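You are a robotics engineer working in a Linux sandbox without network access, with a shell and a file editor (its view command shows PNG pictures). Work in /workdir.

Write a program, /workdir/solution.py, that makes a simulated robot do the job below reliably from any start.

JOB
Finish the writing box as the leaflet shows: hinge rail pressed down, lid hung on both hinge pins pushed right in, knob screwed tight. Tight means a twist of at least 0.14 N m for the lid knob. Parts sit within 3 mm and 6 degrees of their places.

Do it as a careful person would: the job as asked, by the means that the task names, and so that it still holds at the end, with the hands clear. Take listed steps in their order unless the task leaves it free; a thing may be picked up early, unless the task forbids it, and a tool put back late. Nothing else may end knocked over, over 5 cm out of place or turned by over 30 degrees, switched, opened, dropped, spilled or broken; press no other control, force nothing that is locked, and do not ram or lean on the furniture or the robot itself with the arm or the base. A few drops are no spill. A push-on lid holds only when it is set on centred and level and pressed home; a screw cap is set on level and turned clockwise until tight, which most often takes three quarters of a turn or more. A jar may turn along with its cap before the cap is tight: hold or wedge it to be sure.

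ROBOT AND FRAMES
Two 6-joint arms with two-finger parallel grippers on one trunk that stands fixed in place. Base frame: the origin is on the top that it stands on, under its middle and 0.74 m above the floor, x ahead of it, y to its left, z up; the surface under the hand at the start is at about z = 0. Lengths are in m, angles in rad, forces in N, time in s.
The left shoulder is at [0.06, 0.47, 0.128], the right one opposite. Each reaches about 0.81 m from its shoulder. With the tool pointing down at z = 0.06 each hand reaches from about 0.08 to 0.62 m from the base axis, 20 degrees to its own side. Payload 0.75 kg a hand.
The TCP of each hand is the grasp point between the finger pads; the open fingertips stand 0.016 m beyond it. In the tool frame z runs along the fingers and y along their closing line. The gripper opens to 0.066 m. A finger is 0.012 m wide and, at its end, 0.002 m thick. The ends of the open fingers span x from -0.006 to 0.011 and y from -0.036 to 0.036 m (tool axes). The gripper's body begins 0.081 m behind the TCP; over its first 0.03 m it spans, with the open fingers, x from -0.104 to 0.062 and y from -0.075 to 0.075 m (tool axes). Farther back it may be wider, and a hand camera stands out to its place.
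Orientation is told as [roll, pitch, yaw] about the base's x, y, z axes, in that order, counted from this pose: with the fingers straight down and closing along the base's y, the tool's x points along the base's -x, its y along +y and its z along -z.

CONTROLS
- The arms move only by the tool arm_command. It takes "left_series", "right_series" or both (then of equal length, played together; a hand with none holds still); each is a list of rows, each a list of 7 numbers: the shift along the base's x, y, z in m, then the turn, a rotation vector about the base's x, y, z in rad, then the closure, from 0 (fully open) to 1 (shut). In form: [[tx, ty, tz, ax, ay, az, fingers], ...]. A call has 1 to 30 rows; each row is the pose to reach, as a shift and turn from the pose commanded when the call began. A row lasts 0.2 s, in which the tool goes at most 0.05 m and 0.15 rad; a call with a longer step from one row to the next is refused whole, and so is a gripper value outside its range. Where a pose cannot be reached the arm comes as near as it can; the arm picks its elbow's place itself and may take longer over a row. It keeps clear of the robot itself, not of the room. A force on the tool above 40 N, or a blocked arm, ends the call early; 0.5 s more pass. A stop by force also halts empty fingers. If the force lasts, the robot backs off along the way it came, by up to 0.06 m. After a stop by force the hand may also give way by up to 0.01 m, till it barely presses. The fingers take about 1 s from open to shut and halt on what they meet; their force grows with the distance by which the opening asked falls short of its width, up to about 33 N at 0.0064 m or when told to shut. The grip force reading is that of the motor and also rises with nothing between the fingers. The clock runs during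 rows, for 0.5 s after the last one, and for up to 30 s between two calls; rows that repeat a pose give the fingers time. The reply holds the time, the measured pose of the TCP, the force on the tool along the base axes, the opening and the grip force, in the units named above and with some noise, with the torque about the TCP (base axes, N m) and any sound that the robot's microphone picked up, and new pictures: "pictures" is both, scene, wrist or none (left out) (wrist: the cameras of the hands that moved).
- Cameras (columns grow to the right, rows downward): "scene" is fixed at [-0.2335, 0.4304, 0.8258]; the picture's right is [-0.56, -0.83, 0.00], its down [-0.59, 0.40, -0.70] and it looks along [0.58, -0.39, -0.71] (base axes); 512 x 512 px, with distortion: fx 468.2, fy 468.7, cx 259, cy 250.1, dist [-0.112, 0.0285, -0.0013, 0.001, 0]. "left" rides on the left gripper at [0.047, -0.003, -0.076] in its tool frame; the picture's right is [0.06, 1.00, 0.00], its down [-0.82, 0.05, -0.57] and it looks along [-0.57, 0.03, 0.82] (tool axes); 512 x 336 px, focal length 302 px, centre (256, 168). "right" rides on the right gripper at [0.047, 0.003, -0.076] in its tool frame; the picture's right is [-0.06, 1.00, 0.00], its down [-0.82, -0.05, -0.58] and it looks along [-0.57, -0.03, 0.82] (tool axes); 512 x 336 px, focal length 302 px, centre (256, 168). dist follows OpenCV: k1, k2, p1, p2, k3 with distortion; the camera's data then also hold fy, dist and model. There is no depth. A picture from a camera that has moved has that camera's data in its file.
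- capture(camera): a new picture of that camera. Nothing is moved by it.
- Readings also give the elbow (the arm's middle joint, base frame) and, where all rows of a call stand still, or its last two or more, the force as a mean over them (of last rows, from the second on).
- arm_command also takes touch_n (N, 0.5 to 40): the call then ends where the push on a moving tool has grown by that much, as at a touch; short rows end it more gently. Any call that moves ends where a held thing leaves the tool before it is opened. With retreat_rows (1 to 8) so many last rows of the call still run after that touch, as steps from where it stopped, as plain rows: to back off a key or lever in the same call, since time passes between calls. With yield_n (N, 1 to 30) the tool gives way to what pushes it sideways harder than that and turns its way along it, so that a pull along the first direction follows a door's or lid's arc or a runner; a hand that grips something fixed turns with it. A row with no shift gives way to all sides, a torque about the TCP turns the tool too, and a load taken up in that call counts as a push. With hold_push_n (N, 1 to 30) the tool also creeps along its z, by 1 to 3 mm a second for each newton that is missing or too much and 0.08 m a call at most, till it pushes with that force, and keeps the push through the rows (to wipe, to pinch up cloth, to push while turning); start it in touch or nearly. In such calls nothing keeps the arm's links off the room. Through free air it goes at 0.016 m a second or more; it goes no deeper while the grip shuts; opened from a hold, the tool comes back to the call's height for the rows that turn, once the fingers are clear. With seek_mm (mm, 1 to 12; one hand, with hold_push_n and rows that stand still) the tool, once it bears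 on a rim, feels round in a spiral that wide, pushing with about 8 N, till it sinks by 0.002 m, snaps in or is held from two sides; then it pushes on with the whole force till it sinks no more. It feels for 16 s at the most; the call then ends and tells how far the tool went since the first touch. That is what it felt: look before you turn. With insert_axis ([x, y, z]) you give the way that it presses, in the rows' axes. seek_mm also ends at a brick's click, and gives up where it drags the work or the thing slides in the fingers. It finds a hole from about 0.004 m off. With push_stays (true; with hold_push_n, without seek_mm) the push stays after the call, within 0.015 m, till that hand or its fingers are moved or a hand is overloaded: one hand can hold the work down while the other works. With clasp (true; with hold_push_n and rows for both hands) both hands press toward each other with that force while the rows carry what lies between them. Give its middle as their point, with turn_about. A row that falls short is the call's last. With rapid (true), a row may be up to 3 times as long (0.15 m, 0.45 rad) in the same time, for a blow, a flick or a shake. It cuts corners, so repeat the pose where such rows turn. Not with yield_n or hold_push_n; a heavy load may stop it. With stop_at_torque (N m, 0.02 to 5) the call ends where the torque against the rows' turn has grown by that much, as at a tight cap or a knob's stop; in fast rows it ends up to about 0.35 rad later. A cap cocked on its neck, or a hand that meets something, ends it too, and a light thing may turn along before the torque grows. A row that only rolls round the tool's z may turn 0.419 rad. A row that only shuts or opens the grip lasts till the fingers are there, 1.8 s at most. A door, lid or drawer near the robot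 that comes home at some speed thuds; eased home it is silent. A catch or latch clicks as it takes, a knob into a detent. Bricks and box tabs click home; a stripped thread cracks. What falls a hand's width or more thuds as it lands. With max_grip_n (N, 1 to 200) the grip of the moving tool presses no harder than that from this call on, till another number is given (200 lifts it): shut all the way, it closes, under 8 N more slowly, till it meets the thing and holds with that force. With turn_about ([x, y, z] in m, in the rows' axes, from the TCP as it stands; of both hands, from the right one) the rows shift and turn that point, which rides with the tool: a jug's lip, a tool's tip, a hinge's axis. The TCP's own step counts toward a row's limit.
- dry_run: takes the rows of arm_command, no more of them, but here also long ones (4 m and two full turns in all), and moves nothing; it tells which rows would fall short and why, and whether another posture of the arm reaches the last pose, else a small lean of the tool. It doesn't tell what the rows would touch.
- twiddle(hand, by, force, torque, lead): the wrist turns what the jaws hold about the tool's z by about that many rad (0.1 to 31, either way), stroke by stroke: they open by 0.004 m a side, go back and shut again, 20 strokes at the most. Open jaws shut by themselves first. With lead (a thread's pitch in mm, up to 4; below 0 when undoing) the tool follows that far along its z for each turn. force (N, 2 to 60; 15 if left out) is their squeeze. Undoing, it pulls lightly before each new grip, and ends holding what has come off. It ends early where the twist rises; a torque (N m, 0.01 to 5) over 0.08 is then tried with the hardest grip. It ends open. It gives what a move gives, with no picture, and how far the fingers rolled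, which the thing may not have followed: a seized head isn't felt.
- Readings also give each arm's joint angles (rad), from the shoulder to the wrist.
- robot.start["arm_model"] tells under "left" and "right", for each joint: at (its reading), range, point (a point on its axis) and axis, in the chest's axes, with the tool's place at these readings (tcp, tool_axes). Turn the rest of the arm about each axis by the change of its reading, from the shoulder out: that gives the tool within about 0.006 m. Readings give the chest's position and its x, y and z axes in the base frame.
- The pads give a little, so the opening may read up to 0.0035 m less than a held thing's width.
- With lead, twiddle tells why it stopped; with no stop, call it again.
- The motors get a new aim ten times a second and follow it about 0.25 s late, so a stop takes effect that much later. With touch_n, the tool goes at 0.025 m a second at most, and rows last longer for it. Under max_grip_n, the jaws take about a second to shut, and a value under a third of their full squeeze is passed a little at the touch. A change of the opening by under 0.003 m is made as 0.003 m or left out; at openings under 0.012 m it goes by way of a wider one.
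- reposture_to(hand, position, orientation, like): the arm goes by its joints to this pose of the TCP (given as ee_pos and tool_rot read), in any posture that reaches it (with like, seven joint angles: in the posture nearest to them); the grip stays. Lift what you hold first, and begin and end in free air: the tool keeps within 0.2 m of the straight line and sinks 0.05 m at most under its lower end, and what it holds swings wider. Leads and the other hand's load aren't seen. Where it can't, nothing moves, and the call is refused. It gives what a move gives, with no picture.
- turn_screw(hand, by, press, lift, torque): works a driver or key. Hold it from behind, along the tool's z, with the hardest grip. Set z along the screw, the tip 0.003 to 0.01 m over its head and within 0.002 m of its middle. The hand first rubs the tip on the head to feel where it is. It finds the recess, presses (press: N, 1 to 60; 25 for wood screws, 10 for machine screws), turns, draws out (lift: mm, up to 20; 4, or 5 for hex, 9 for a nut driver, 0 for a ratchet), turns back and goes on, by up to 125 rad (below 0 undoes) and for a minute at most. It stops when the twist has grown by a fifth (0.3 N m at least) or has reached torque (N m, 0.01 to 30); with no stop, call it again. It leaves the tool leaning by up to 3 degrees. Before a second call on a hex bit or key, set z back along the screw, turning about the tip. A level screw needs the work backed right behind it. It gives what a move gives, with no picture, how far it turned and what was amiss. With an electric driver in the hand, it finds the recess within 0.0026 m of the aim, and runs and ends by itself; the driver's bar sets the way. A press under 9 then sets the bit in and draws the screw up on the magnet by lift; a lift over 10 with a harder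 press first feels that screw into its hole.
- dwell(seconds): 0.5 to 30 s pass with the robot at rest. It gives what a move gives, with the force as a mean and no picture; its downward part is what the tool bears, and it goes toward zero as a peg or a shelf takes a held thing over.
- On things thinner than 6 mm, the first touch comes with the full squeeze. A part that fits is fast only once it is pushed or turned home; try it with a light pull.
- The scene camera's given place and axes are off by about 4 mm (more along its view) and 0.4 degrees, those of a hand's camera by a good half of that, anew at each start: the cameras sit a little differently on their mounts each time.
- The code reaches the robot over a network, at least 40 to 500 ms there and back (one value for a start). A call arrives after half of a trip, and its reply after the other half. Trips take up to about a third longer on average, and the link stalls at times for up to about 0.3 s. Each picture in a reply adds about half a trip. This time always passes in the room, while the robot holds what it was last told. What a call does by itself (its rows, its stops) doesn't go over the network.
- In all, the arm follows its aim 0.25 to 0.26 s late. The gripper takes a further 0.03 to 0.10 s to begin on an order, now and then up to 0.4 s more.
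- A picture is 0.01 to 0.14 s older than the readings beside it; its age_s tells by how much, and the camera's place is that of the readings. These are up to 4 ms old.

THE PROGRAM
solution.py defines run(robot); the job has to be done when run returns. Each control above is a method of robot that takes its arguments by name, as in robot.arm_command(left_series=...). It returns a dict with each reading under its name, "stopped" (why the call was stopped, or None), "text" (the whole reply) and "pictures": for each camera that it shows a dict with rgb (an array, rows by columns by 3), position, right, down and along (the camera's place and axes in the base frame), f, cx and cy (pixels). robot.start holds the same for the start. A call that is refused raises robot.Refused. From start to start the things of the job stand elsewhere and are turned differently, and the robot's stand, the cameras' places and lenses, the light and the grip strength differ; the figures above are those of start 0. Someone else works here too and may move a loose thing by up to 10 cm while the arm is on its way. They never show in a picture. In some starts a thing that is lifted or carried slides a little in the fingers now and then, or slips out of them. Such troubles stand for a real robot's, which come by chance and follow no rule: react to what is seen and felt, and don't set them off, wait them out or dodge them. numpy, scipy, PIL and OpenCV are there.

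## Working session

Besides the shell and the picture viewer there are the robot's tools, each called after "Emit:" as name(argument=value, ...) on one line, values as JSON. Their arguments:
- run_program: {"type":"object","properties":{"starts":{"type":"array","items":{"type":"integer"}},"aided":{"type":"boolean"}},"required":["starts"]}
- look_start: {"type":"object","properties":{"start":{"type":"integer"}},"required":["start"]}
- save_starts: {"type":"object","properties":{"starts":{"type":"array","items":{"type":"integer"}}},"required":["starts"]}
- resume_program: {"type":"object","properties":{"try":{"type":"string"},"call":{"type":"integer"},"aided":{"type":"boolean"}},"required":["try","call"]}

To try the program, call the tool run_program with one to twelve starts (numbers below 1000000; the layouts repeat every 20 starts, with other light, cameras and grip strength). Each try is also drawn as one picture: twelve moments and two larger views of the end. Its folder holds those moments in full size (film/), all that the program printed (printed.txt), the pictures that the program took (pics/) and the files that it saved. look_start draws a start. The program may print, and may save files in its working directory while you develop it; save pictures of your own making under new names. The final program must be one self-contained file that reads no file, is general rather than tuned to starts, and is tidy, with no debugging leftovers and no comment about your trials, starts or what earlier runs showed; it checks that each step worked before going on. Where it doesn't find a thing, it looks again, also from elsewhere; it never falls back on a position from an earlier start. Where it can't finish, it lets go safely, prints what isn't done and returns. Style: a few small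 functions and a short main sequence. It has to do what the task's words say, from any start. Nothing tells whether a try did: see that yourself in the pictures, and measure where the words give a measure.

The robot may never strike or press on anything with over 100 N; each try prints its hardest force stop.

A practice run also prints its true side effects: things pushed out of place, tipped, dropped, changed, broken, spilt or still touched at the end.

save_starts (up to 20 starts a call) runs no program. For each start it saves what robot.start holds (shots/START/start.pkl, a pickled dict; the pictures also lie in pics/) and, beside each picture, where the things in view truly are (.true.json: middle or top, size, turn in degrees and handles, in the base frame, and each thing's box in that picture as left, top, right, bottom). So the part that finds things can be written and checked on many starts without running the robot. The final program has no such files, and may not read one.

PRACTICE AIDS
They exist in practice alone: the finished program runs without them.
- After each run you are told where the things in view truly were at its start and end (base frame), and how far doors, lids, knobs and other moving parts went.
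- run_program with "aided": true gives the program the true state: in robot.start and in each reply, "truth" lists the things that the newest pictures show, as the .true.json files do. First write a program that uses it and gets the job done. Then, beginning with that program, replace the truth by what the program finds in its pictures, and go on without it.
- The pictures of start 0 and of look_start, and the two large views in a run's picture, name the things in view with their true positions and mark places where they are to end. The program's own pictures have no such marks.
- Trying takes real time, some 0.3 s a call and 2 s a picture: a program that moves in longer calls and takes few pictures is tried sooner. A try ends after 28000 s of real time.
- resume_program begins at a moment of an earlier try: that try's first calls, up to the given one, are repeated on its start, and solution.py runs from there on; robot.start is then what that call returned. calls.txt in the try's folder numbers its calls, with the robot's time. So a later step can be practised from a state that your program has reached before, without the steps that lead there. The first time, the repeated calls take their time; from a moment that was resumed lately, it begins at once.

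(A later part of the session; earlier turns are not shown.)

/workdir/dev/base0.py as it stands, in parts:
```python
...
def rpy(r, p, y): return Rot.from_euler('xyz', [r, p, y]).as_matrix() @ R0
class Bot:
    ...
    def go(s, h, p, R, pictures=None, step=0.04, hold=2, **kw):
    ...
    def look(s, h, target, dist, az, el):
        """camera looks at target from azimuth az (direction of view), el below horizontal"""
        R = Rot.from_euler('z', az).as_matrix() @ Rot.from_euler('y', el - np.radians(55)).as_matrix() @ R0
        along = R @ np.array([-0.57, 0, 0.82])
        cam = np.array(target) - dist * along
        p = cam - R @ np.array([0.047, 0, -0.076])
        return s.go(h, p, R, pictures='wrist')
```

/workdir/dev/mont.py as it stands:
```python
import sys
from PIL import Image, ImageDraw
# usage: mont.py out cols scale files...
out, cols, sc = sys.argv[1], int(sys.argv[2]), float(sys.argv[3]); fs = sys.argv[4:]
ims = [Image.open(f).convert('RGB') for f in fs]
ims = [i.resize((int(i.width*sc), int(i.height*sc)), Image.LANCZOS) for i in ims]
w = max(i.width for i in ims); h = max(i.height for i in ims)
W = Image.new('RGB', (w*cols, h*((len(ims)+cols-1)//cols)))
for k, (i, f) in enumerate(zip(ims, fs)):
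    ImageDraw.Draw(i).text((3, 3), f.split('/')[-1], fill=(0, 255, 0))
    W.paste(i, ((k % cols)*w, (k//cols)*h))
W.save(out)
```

View /tmp/a.png

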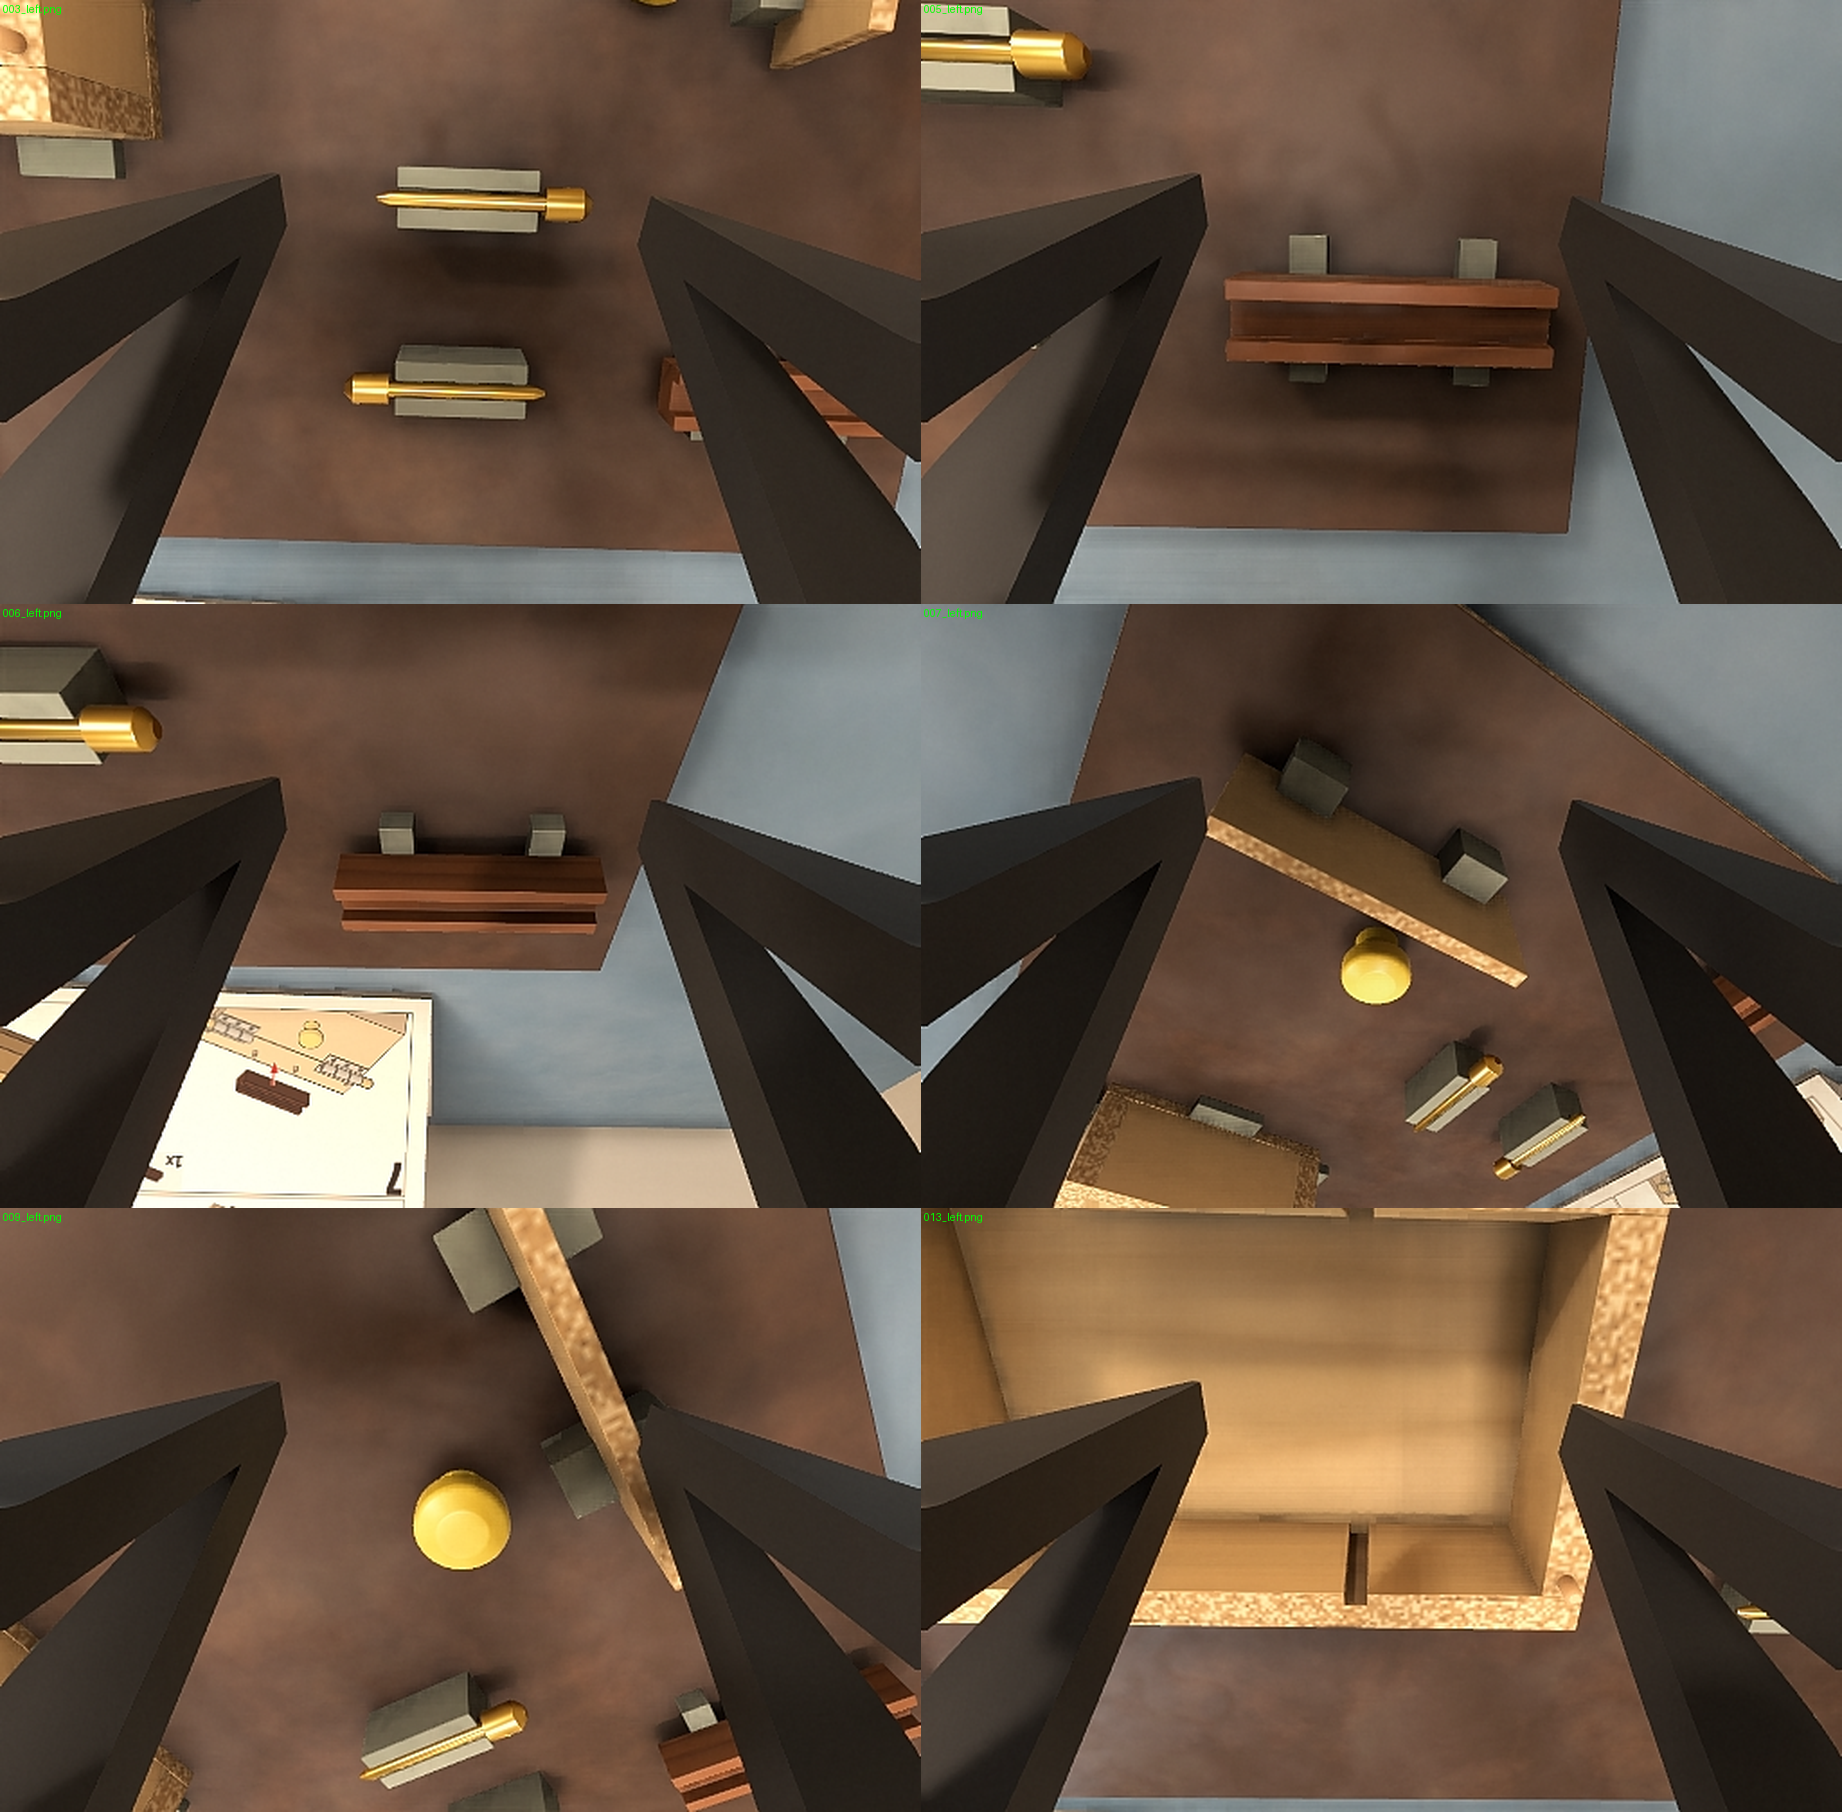

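View /tmp/b.png

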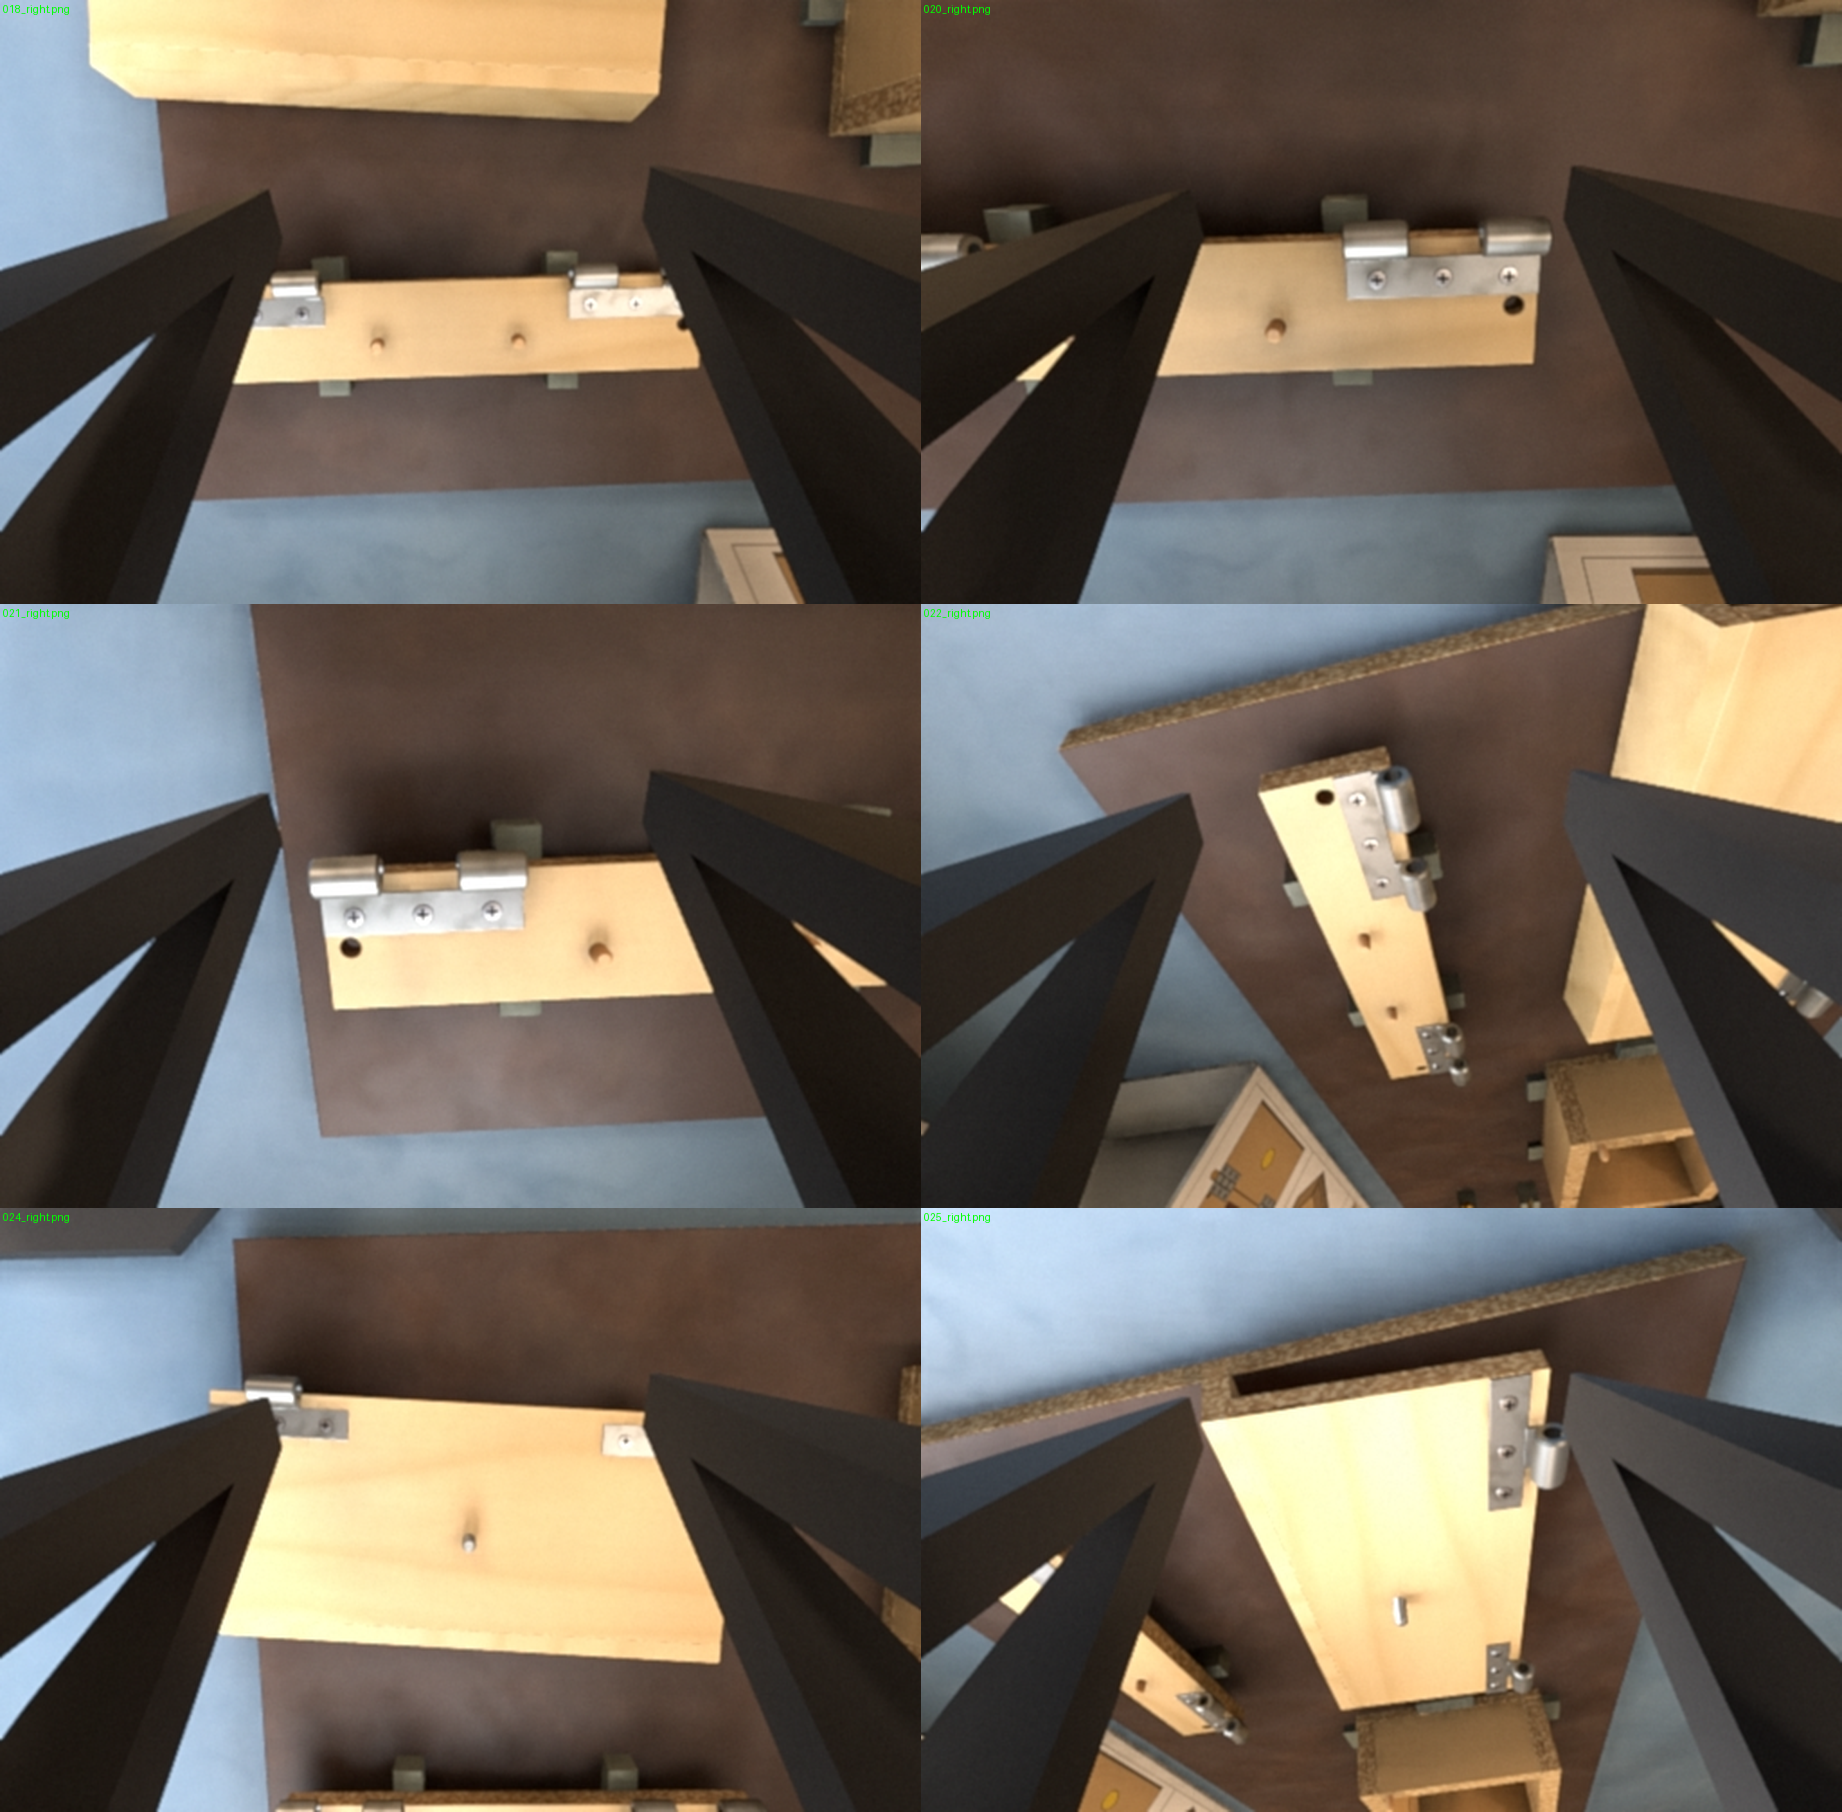

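```bash
cd /workdir; python3 -c "
import pickle,numpy as np
from scipy.spatial.transform import Rotation as Rot
R0=np.diag([-1.,1,-1])
np.set_printoptions(precision=4,suppress=True,linewidth=200)
for s in range(20):
    d=pickle.load(open(f'shots/{s}/start.pkl','rb'))
    o=[s]
    for h in ('left','right'):
        c=d['pictures'][h]; R=Rot.from_euler('xyz',d[h+'_tool_rot']).as_matrix()@R0
        o+=[R.T@(c['position']-d[h+'_ee_pos']), R.T@c['along'], c['f'], c.get('dist'), d[h+'_ee_pos']]
    print(*o, d['pictures']['scene']['position'], d['pictures']['scene']['f'],d['chest position'])
"
python3 dev/mont.py /tmp/a.png 5 0.75 $(for s in 0 1 2 3 4 5 6 7 8 9 10 11 12 13 14 15 16 17 18 19; do echo shots/$s/pics/000_left.png; done)
```

```text
0 [ 0.047  -0.0032 -0.0762] [-0.5747  0.0346  0.8177] 302.2 None [0.3142, 0.3863, 0.3359] [ 0.0473  0.0023 -0.0764] [-0.5748 -0.0343  0.8175] 302.2 None [0.4082, -0.5732, 0.228] [-0.2335  0.4304  0.8258] 468.2 [0.0, 0.0002, 0.1281]
1 [ 0.0469 -0.0022 -0.0765] [-0.5733  0.0356  0.8185] 302.2 None [0.2882, 0.3498, 0.3659] [ 0.0467  0.0037 -0.0765] [-0.5737 -0.0349  0.8184] 302.2 None [0.3958, -0.4704, 0.2035] [-0.113   0.3432  0.9409] 501.4 [0.0002, 0.0, 0.128]
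2 [ 0.0476 -0.0024 -0.0764] [-0.5745  0.0355  0.8177] 302.2 None [0.3483, 0.3697, 0.2699] [ 0.0474  0.0031 -0.0765] [-0.5734 -0.0325  0.8186] 302.2 None [0.2879, -0.0234, 0.2387] [-0.0336  0.5474  0.8062] 524.9 [0.0003, 0.0001, 0.128]
3 [ 0.0454 -0.0032 -0.0754] [-0.5738  0.0368  0.8181] 302.2 None [0.2889, 0.3588, 0.3587] [ 0.047   0.0024 -0.0763] [-0.574  -0.0331  0.8182] 302.2 None [0.4031, -0.5908, 0.225] [-0.1053  0.3826  0.9238] 497.3 [0.0001, 0.0002, 0.1279]
4 [ 0.0465 -0.0028 -0.0763] [-0.5739  0.0332  0.8182] 302.2 None [0.275, 0.3147, 0.3447] [ 0.0468  0.0027 -0.0764] [-0.5739 -0.0353  0.8182] 302.2 None [0.3957, -0.4694, 0.2034] [-0.0386  0.358   0.9199] 487.8 [0.0, -0.0, 0.128]
5 [ 0.0463 -0.0026 -0.0759] [-0.573   0.0334  0.8189] 302.2 None [0.3829, 0.4341, 0.2415] [ 0.0462  0.0029 -0.0764] [-0.5728 -0.0357  0.8189] 302.2 None [0.3956, -0.4708, 0.2035] [-0.195   0.4721  0.9042] 543.9 [-0.0, -0.0001, 0.128]
6 [ 0.0464 -0.003  -0.0767] [-0.5749  0.0335  0.8175] 302.2 None [0.3314, 0.3667, 0.2869] [ 0.0462  0.0023 -0.0764] [-0.574  -0.0356  0.8181] 302.2 None [0.2877, -0.0218, 0.2388] [ 0.1452 -0.7192  0.7183] 526.5 [-0.0002, 0.0001, 0.128]
7 [ 0.0469 -0.0027 -0.0762] [-0.5731  0.034   0.8188] 302.2 None [0.3207, 0.3511, 0.2798] [ 0.0466  0.0032 -0.0763] [-0.5742 -0.0355  0.818 ] 302.2 None [0.3954, -0.47, 0.2031] [-0.1059 -0.9896  0.9594] 619.0 [-0.0001, -0.0001, 0.128]
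8 [ 0.0467 -0.0023 -0.0767] [-0.5717  0.0343  0.8198] 302.2 None [0.3338, 0.4053, 0.2807] [ 0.0471  0.0034 -0.0763] [-0.5723 -0.0347  0.8194] 302.2 None [0.3955, -0.469, 0.2034] [-0.428  -0.8438  0.8693] 583.0 [0.0, 0.0, 0.128]
9 [ 0.047  -0.0023 -0.0765] [-0.5748  0.0336  0.8176] 302.2 None [0.2792, 0.3506, 0.303] [ 0.047   0.0034 -0.076 ] [-0.574  -0.0354  0.8182] 302.2 None [0.3954, -0.4695, 0.2032] [ 0.0302 -0.5384  0.9453] 470.9 [0.0001, -0.0002, 0.1279]
10 [ 0.0469 -0.0026 -0.0766] [-0.5726  0.0355  0.8191] 302.2 None [0.2972, 0.4365, 0.3641] [ 0.0467  0.0034 -0.0763] [-0.573  -0.0348  0.8188] 302.2 None [0.3955, -0.4705, 0.2035] [-0.0587 -0.5691  0.8549] 518.9 [-0.0001, -0.0, 0.128]
11 [ 0.0465 -0.0024 -0.0768] [-0.5726  0.0345  0.8191] 302.2 None [0.3893, 0.3082, 0.2407] [ 0.0464  0.0034 -0.0764] [-0.5726 -0.0338  0.8192] 302.2 None [0.3955, -0.47, 0.2032] [-0.0886  0.4332  0.8222] 537.4 [-0.0001, -0.0, 0.1278]
12 [ 0.0474 -0.0028 -0.0764] [-0.5731  0.0326  0.8189] 302.2 None [0.3475, 0.3863, 0.2412] [ 0.0478  0.0029 -0.0764] [-0.5737 -0.0368  0.8181] 302.2 None [0.3953, -0.4694, 0.2034] [-0.1251  0.5388  0.7629] 522.4 [0.0002, -0.0001, 0.128]
13 [ 0.0471 -0.0025 -0.0766] [-0.5738  0.0342  0.8182] 302.2 None [0.3424, 0.3449, 0.2873] [ 0.0471  0.0032 -0.0761] [-0.5743 -0.0344  0.8179] 302.2 None [0.3954, -0.4693, 0.2034] [-0.5222 -0.691   0.9068] 512.9 [0.0, -0.0, 0.128]
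14 [ 0.0472 -0.0028 -0.0767] [-0.5726  0.0339  0.8191] 302.2 None [0.2994, 0.2926, 0.3075] [ 0.0475  0.0032 -0.0762] [-0.5731 -0.0332  0.8188] 302.2 None [0.3957, -0.4695, 0.2038] [-0.0301 -0.5636  0.8767] 451.4 [0.0002, -0.0001, 0.128]
15 [ 0.0466 -0.0024 -0.0766] [-0.5735  0.036   0.8184] 302.2 None [0.3217, 0.3764, 0.272] [ 0.0462  0.0031 -0.0767] [-0.5736 -0.0342  0.8184] 302.2 None [0.3952, -0.4708, 0.2035] [-0.172  -0.7618  1.1593] 606.6 [-0.0002, -0.0002, 0.1281]
16 [ 0.0475 -0.0029 -0.0766] [-0.574   0.0353  0.8182] 302.2 None [0.2978, 0.2944, 0.3356] [ 0.0478  0.0027 -0.0765] [-0.5747 -0.033   0.8177] 302.2 None [0.3955, -0.4707, 0.2034] [ 0.0156 -0.5063  0.9316] 470.1 [0.0, 0.0, 0.128]
17 [ 0.0464 -0.0026 -0.0768] [-0.5734  0.0342  0.8185] 302.2 None [0.4016, 0.4177, 0.2789] [ 0.0462  0.0033 -0.0767] [-0.5735 -0.035   0.8184] 302.2 None [0.3954, -0.4711, 0.2032] [-0.296  -0.6312  0.7157] 387.7 [-0.0001, -0.0, 0.128]
18 [ 0.0473 -0.0031 -0.0767] [-0.5739  0.0324  0.8182] 302.2 None [0.3437, 0.4532, 0.3071] [ 0.0477  0.0022 -0.0763] [-0.5738 -0.0364  0.8181] 302.2 None [0.3956, -0.4693, 0.2035] [-0.0385 -0.4802  0.9166] 490.5 [0.0001, -0.0, 0.1282]
19 [ 0.047  -0.0032 -0.0764] [-0.5755  0.0335  0.817 ] 302.2 None [0.2729, 0.4224, 0.2863] [ 0.0469  0.0021 -0.0762] [-0.5753 -0.0336  0.8172] 302.2 None [0.3954, -0.4693, 0.2035] [-0.2514 -0.8372  0.984 ] 585.7 [-0.0001, -0.0002, 0.1281]
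```

View /tmp/a.png

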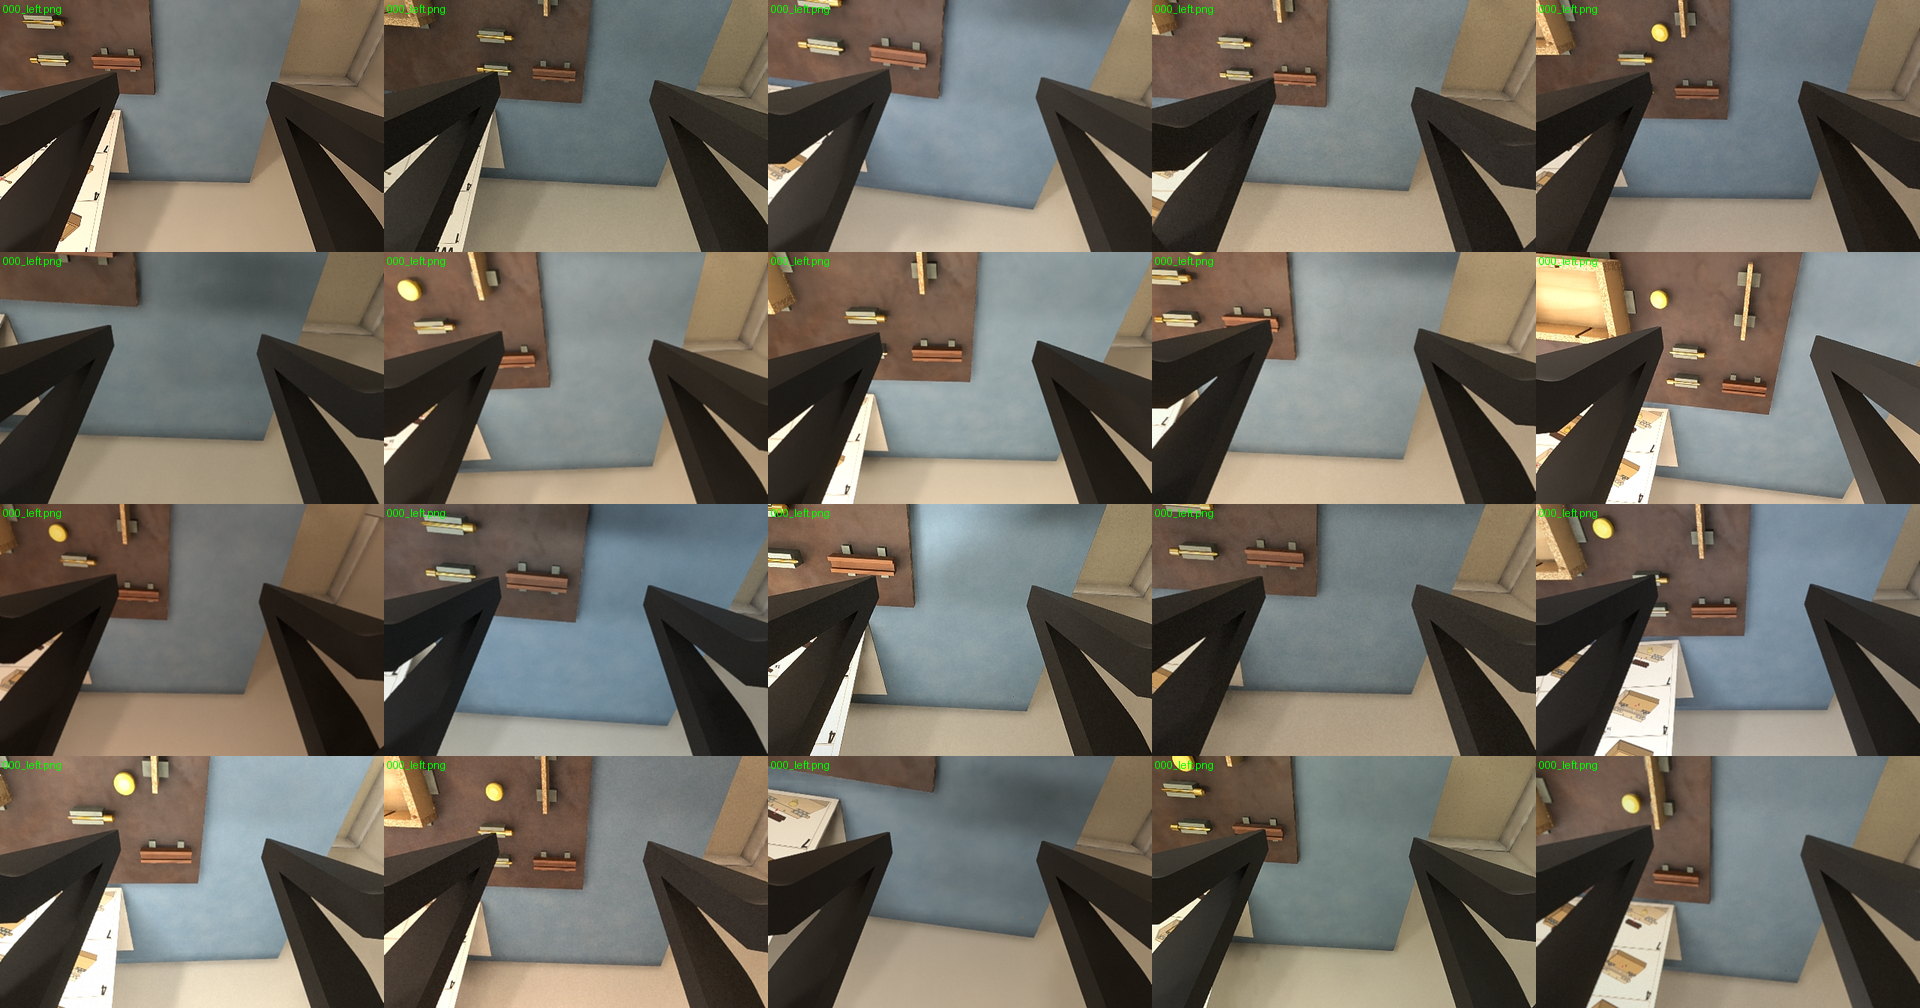

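```bash
cd /workdir; python3 -c "
import cv2,numpy as np
for s in range(20):
    o=[]
    for h in ('left','right'):
        g=cv2.imread(f'shots/{s}/pics/000_{h}.png').astype(np.float32).mean(2)
        a=np.abs(cv2.Sobel(g,-1,1,0))[200:330,330:440].max(1); b=np.abs(cv2.Sobel(cv2.GaussianBlur(g,(0,0),2),-1,1,0))[200:330,330:440].max(1)
        o.append(round(float(np.median(a/b)),2)); o.append(round(float(np.std((g-cv2.GaussianBlur(g,(0,0),1.5))[130:180,200:300])),2))
    print(s,o)
"
cat dev/base0.py > solution.py; cat >> solution.py <<'EOF'
def run(robot):
    b = Bot(robot); d = np.radians
    T = {t['name']: np.array(t['centre']) for t in robot.start['truth']}
    o = T['box partition'] - [-0.065, 0.29, 0.039]
    def L(h, t, dist, az, el): b.look(h, o + t, dist, d(az), d(el))
    b.go('left', [0.35, 0.5, 0.2], rpy(0,0,0))
    for g in (0, 0.3, 0.5, 0.7, 0.85, 1.0):
        b.grip['left'] = g
        b.last = robot.arm_command(left_series=[[0]*6+[g]]*3, pictures='wrist'); b.log.append(b.last); print(b.last['left_opening'], b.last['left_grasp_force'])
    b.go('left', [0.3, 0.3, 0.25], rpy(0,0,0))
    L('left', [-0.02, 0.22, 0.02], 0.3, 0, 85)
    L('left', [0.0, 0.29, 0.03], 0.17, 0, 80)
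    L('left', [-0.07, 0.29, 0.03], 0.16, 0, 60)
    L('left', [-0.065, 0.26, 0.03], 0.16, -90, 50)
    L('left', [0.06, 0.28, 0.03], 0.16, -80, 45)
    L('left', [0.06, 0.17, 0.03], 0.16, -80, 45)
    L('left', [0.07, 0.2, 0.03], 0.16, 0, 40)
    L('left', [-0.04, 0.05, 0.06], 0.2, -90, 50)
    L('left', [-0.04, 0.06, 0.06], 0.2, -60, 75)
    L('left', [0.0, 0.06, 0.06], 0.17, 0, 70)
    L('left', [-0.03, 0.06, 0.05], 0.2, 0, 45)
    L('left', [0.26, 0.08, 0.17], 0.25, -10, 25)
    b.go('left', [0.3, 0.35, 0.25], rpy(0,0,0))
    b.grip['right'] = 1
    b.go('right', [0.3, -0.35, 0.25], rpy(0,0,0))
    L('right', [0.02, -0.25, 0.03], 0.3, 0, 85)
    L('right', [0.1, -0.25, 0.04], 0.17, 0, 70)
    L('right', [0.08, -0.25, 0.04], 0.2, 0, 40)
    L('right', [0.06, -0.30, 0.04], 0.15, 90, 35)
    L('right', [0.10, -0.30, 0.04], 0.14, 0, 75)
    L('right', [0.02, -0.30, 0.04], 0.14, 0, 75)
    L('right', [-0.0, -0.25, 0.04], 0.2, 0, 75)
    L('right', [-0.04, -0.30, 0.04], 0.18, 90, 35)
    L('right', [-0.03, -0.25, 0.04], 0.22, 60, 50)
    L('right', [-0.04, -0.05, 0.06], 0.2, 90, 50)
    L('right', [-0.04, -0.04, 0.06], 0.22, 60, 75)
    L('right', [0.0, -0.05, 0.06], 0.17, 0, 70)
    L('right', [-0.03, -0.06, 0.05], 0.2, 0, 45)
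    L('right', [0.26, -0.08, 0.17], 0.25, 10, 25)
    pickle.dump(b.log, open('log.pkl', 'wb'))
EOF
```

```text
0 [3.3, 0.71, 2.24, 0.88]
1 [3.07, 2.89, 3.08, 1.5]
2 [2.52, 1.58, 2.86, 2.13]
3 [2.75, 3.03, 3.29, 3.67]
4 [2.75, 3.4, 2.63, 0.57]
5 [2.57, 0.79, 3.09, 1.28]
6 [2.4, 2.29, 3.2, 13.7]
7 [2.63, 9.51, 2.98, 1.6]
8 [2.46, 1.21, 3.12, 2.07]
9 [3.08, 14.63, 2.99, 4.92]
10 [2.34, 1.5, 2.83, 0.92]
11 [2.49, 2.83, 3.33, 0.65]
12 [3.33, 1.56, 2.73, 1.15]
13 [2.73, 1.86, 3.21, 2.04]
14 [2.54, 8.52, 2.77, 0.71]
15 [2.66, 8.66, 2.27, 1.94]
16 [2.78, 8.73, 3.25, 1.23]
17 [2.78, 0.63, 2.24, 0.72]
18 [3.11, 0.93, 3.17, 0.74]
19 [2.29, 3.79, 3.4, 1.02]
```

Emit:
run_program(starts=[9], aided=true)

```text
start 9: the program ran to its end; ended at 77 s after 36 calls; force stops 0; side effects: none; picture: runs/004_start9/film.png
truly, at the start (base frame, m): box partition middle [0.305, 0.35, 0.039], turned -90.0 degrees; box lid middle [0.324, -0.19, 0.037], turned -90.0 degrees; pen rest middle [0.46, 0.362, 0.031], turned -90.0 degrees; hinge pin middle [0.4, 0.259, 0.033], turned 0.0 degrees; hinge pin middle [0.46, 0.249, 0.033], turned 180.0 degrees; hinge rail middle [0.452, -0.19, 0.037], turned -90.0 degrees; lid knob middle [0.314, 0.216, 0.027], turned -21.0 degrees; plywood writing box middle [0.325, 0.06, 0.044], turned -90.0 degrees; hinged box board middle [0.37, 0.06, 0.018], turned -90.0 degrees
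truly, at the end (base frame, m): box partition middle [0.305, 0.35, 0.039], turned -90.0 degrees; box lid middle [0.324, -0.19, 0.037], turned -90.0 degrees; pen rest middle [0.46, 0.362, 0.031], turned -90.0 degrees; hinge pin middle [0.4, 0.259, 0.033], turned 0.0 degrees; hinge pin middle [0.46, 0.249, 0.033], turned 180.0 degrees; hinge rail middle [0.452, -0.19, 0.037], turned -90.0 degrees; lid knob middle [0.314, 0.216, 0.027], turned -21.0 degrees; writing box leaflet middle [0.66, 0.001, 0.133], turned -86.0 degrees; hinged box board middle [0.37, 0.06, 0.018], turned -90.0 degrees; plywood writing box middle [0.325, 0.06, 0.044], turned -90.0 degrees
 [0.1, -0.3, 1.9] 16.5
left go [0.261 0.35  0.089] err [ 0.6  1.5 -3.2] [ 0.1  0.8 -0.5] None [3.6, -2.1, 0.0] 18.1
left go [0.305 0.369 0.081] err [-4.2 -0.2 -0.2] [-0.6  1.3  0.2] None [-2.7, 0.3, -0.6] 21.6
left go [0.421 0.392 0.077] err [-0.5 -0.1 -1.6] [ 0.1 -0.2 -0.2] None [-3.7, 0.0, -0.6] 23.5
left go [0.421 0.282 0.077] err [-0.2  0.7  0. ] [-0.1  0.2  0.2] None [-4.4, 1.9, -1.3] 25.1
left go [0.383 0.26  0.072] err [ 3.7 -0.8 -2.9] [1.6 0.7 0.1] None [1.2, -2.2, -1.3] 28.2
left go [0.33  0.184 0.142] err [0.1 2.  2.4] [-0.3  1.   0.3] None [-3.2, 2.2, -1.4] 31.7
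left go [0.314 0.148 0.166] err [ 0.  -0.9  0.5] [ 0.2  0.1 -0.4] None [-4.3, 5.4, -0.7] 33.7
left go [0.338 0.12  0.134] err [ 1.4 -1.  -2.3] [ 1.3 -0.4 -0.3] None [2.1, -2.9, 1.6] 36.4
left go [0.259 0.12  0.125] err [-0.3 -0.6 -2.7] [0.3 0.2 0.2] None [2.4, -4.4, 0.4] 38.3
left go [0.485 0.166 0.234] err [-1.9  1.5  2.4] [-0.5  0.7 -0.3] None [-3.8, 3.6, -1.9] 40.7
left go [0.3  0.35 0.25] err [ 5.  -3.   3.5] [-0.4 -0.8 -0. ] None [3.0, -2.3, 1.0] 43.2
right go [ 0.3  -0.35  0.25] err [ 1.7 -0.4 -1.2] [-0.4  0.5 -0.1] None [2.6, 1.3, -0.1] 45.0
right go [ 0.368 -0.19   0.239] err [-0.9  0.   0.2] [-0.4 -0.7 -0. ] None [-6.6, -4.8, -3.0] 47.0
right go [ 0.438 -0.19   0.114] err [-1.6  1.1  4.1] [ 0.5 -0.2  0.2] None [0.0, -0.3, 2.6] 48.9
right go [ 0.363 -0.19   0.108] err [-0.1 -2.5 -7.5] [-0.9  0.7  0.1] None [1.8, 2.9, -1.2] 50.7
right go [ 0.43  -0.292  0.071] err [-2.8  0.2  3.6] [0.6 2.1 0.3] None [-2.5, -1.5, 0.4] 54.2
right go [ 0.452 -0.24   0.088] err [ 1.6 -2.  -0.3] [-1.5  0.4  0.7] None [-7.4, -3.0, -0.9] 57.9
right go [ 0.372 -0.24   0.088] err [ 1.8  1.3 -4.4] [-0.4  0.7 -0.1] None [6.0, 2.1, -0.1] 59.5
right go [ 0.337 -0.19   0.146] err [-0.4 -0.8 -3.6] [-0.4  0.2  0.1] None [-0.2, -0.9, -3.3] 61.2
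right go [ 0.33  -0.317  0.088] err [0.3 2.6 8.9] [1.5 2.5 0.7] None [4.3, 1.2, -0.7] 64.9
right go [ 0.296 -0.266  0.137] err [-1.6 -2.8  0.5] [-1.1 -0.5  0.4] None [-2.7, -2.6, -1.1] 67.0
right go [ 0.33  -0.064  0.142] err [ 1.8 -0.5 -2.6] [-0.1  0.4 -0.5] None [-2.4, -5.0, -1.6] 69.2
right go [ 0.311 -0.013  0.185] err [  7.  -13.9 -14.3] [ 7.4 -2.1  9.5] None [-2.8, -5.9, -0.5] 70.8
right go [0.338 0.01  0.134] err [-21.2 -34.7  34.5] [ 2.6 -1.6 65.9] None [-2.3, -3.5, -0.5] 71.6
right go [0.259 0.    0.125] err [  0.6  -1.5 -11.1] [-2.1  0.1 -0.3] None [3.6, 8.4, 0.1] 74.5
right go [ 0.485 -0.046  0.234] err [ 1.3 -0.3  8.3] [1.4 0.3 0.2] None [-6.4, -8.5, -4.2] 77.0
```

```bash
cd /workdir/runs/004_start9/pics; ls *.png | tr '\n' ' '; L=($(ls *left.png)); R=($(ls *right.png)); python3 /workdir/dev/mont.py /tmp/a.png 4 1 ${L[@]:1}; python3 /workdir/dev/mont.py /tmp/b.png 4 1 ${R[@]:1}; head -16 ../printed.txt
```

```text
000_left.png 000_right.png 000_scene.png 002_left.png 003_left.png 004_left.png 006_left.png 007_left.png 008_left.png 011_left.png 012_left.png 013_left.png 015_left.png 016_left.png 018_left.png 019_left.png 020_left.png 022_left.png 023_left.png 024_left.png 026_left.png 030_right.png 031_right.png 032_right.png 034_right.png 035_right.png 037_right.png 038_right.png 039_right.png 041_right.png 042_right.png 043_right.png 045_right.png 046_right.png 047_right.png left go [0.35 0.5  0.2 ] err [-0.7 -0.5  2.5] [-0.2  0.   0. ] None [0.1, 0.7, 1.5] 2.0
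0.066 0.1
0.0461 0.1
0.0331 0.0
0.0199 0.1
0.0101 0.0
0.0 26.1
left go [0.3  0.3  0.25] err [-1.3  1.3 -3.2] [ 0.2  0.2 -0. ] None [-3.9, 1.9, -2.4] 12.8
left go [0.328 0.28  0.229] err [ 0.1 -0.2  0.4] [ 0.2 -0.4 -0. ] None [-3.0, 1.2, -1.3] 14.6
left go [0.352 0.35  0.109] err [ 0.7 -0.9  4.9] [-0.3 -0.3  0.3] None [0.1, -0.3, 1.9] 16.5
left go [0.261 0.35  0.089] err [ 0.6  1.5 -3.2] [ 0.1  0.8 -0.5] None [3.6, -2.1, 0.0] 18.1
left go [0.305 0.369 0.081] err [-4.2 -0.2 -0.2] [-0.6  1.3  0.2] None [-2.7, 0.3, -0.6] 21.6
left go [0.421 0.392 0.077] err [-0.5 -0.1 -1.6] [ 0.1 -0.2 -0.2] None [-3.7, 0.0, -0.6] 23.5
left go [0.421 0.282 0.077] err [-0.2  0.7  0. ] [-0.1  0.2  0.2] None [-4.4, 1.9, -1.3] 25.1
left go [0.383 0.26  0.072] err [ 3.7 -0.8 -2.9] [1.6 0.7 0.1] None [1.2, -2.2, -1.3] 28.2
left go [0.33  0.184 0.142] err [0.1 2.  2.4] [-0.3  1.   0.3] None [-3.2, 2.2, -1.4] 31.7
```

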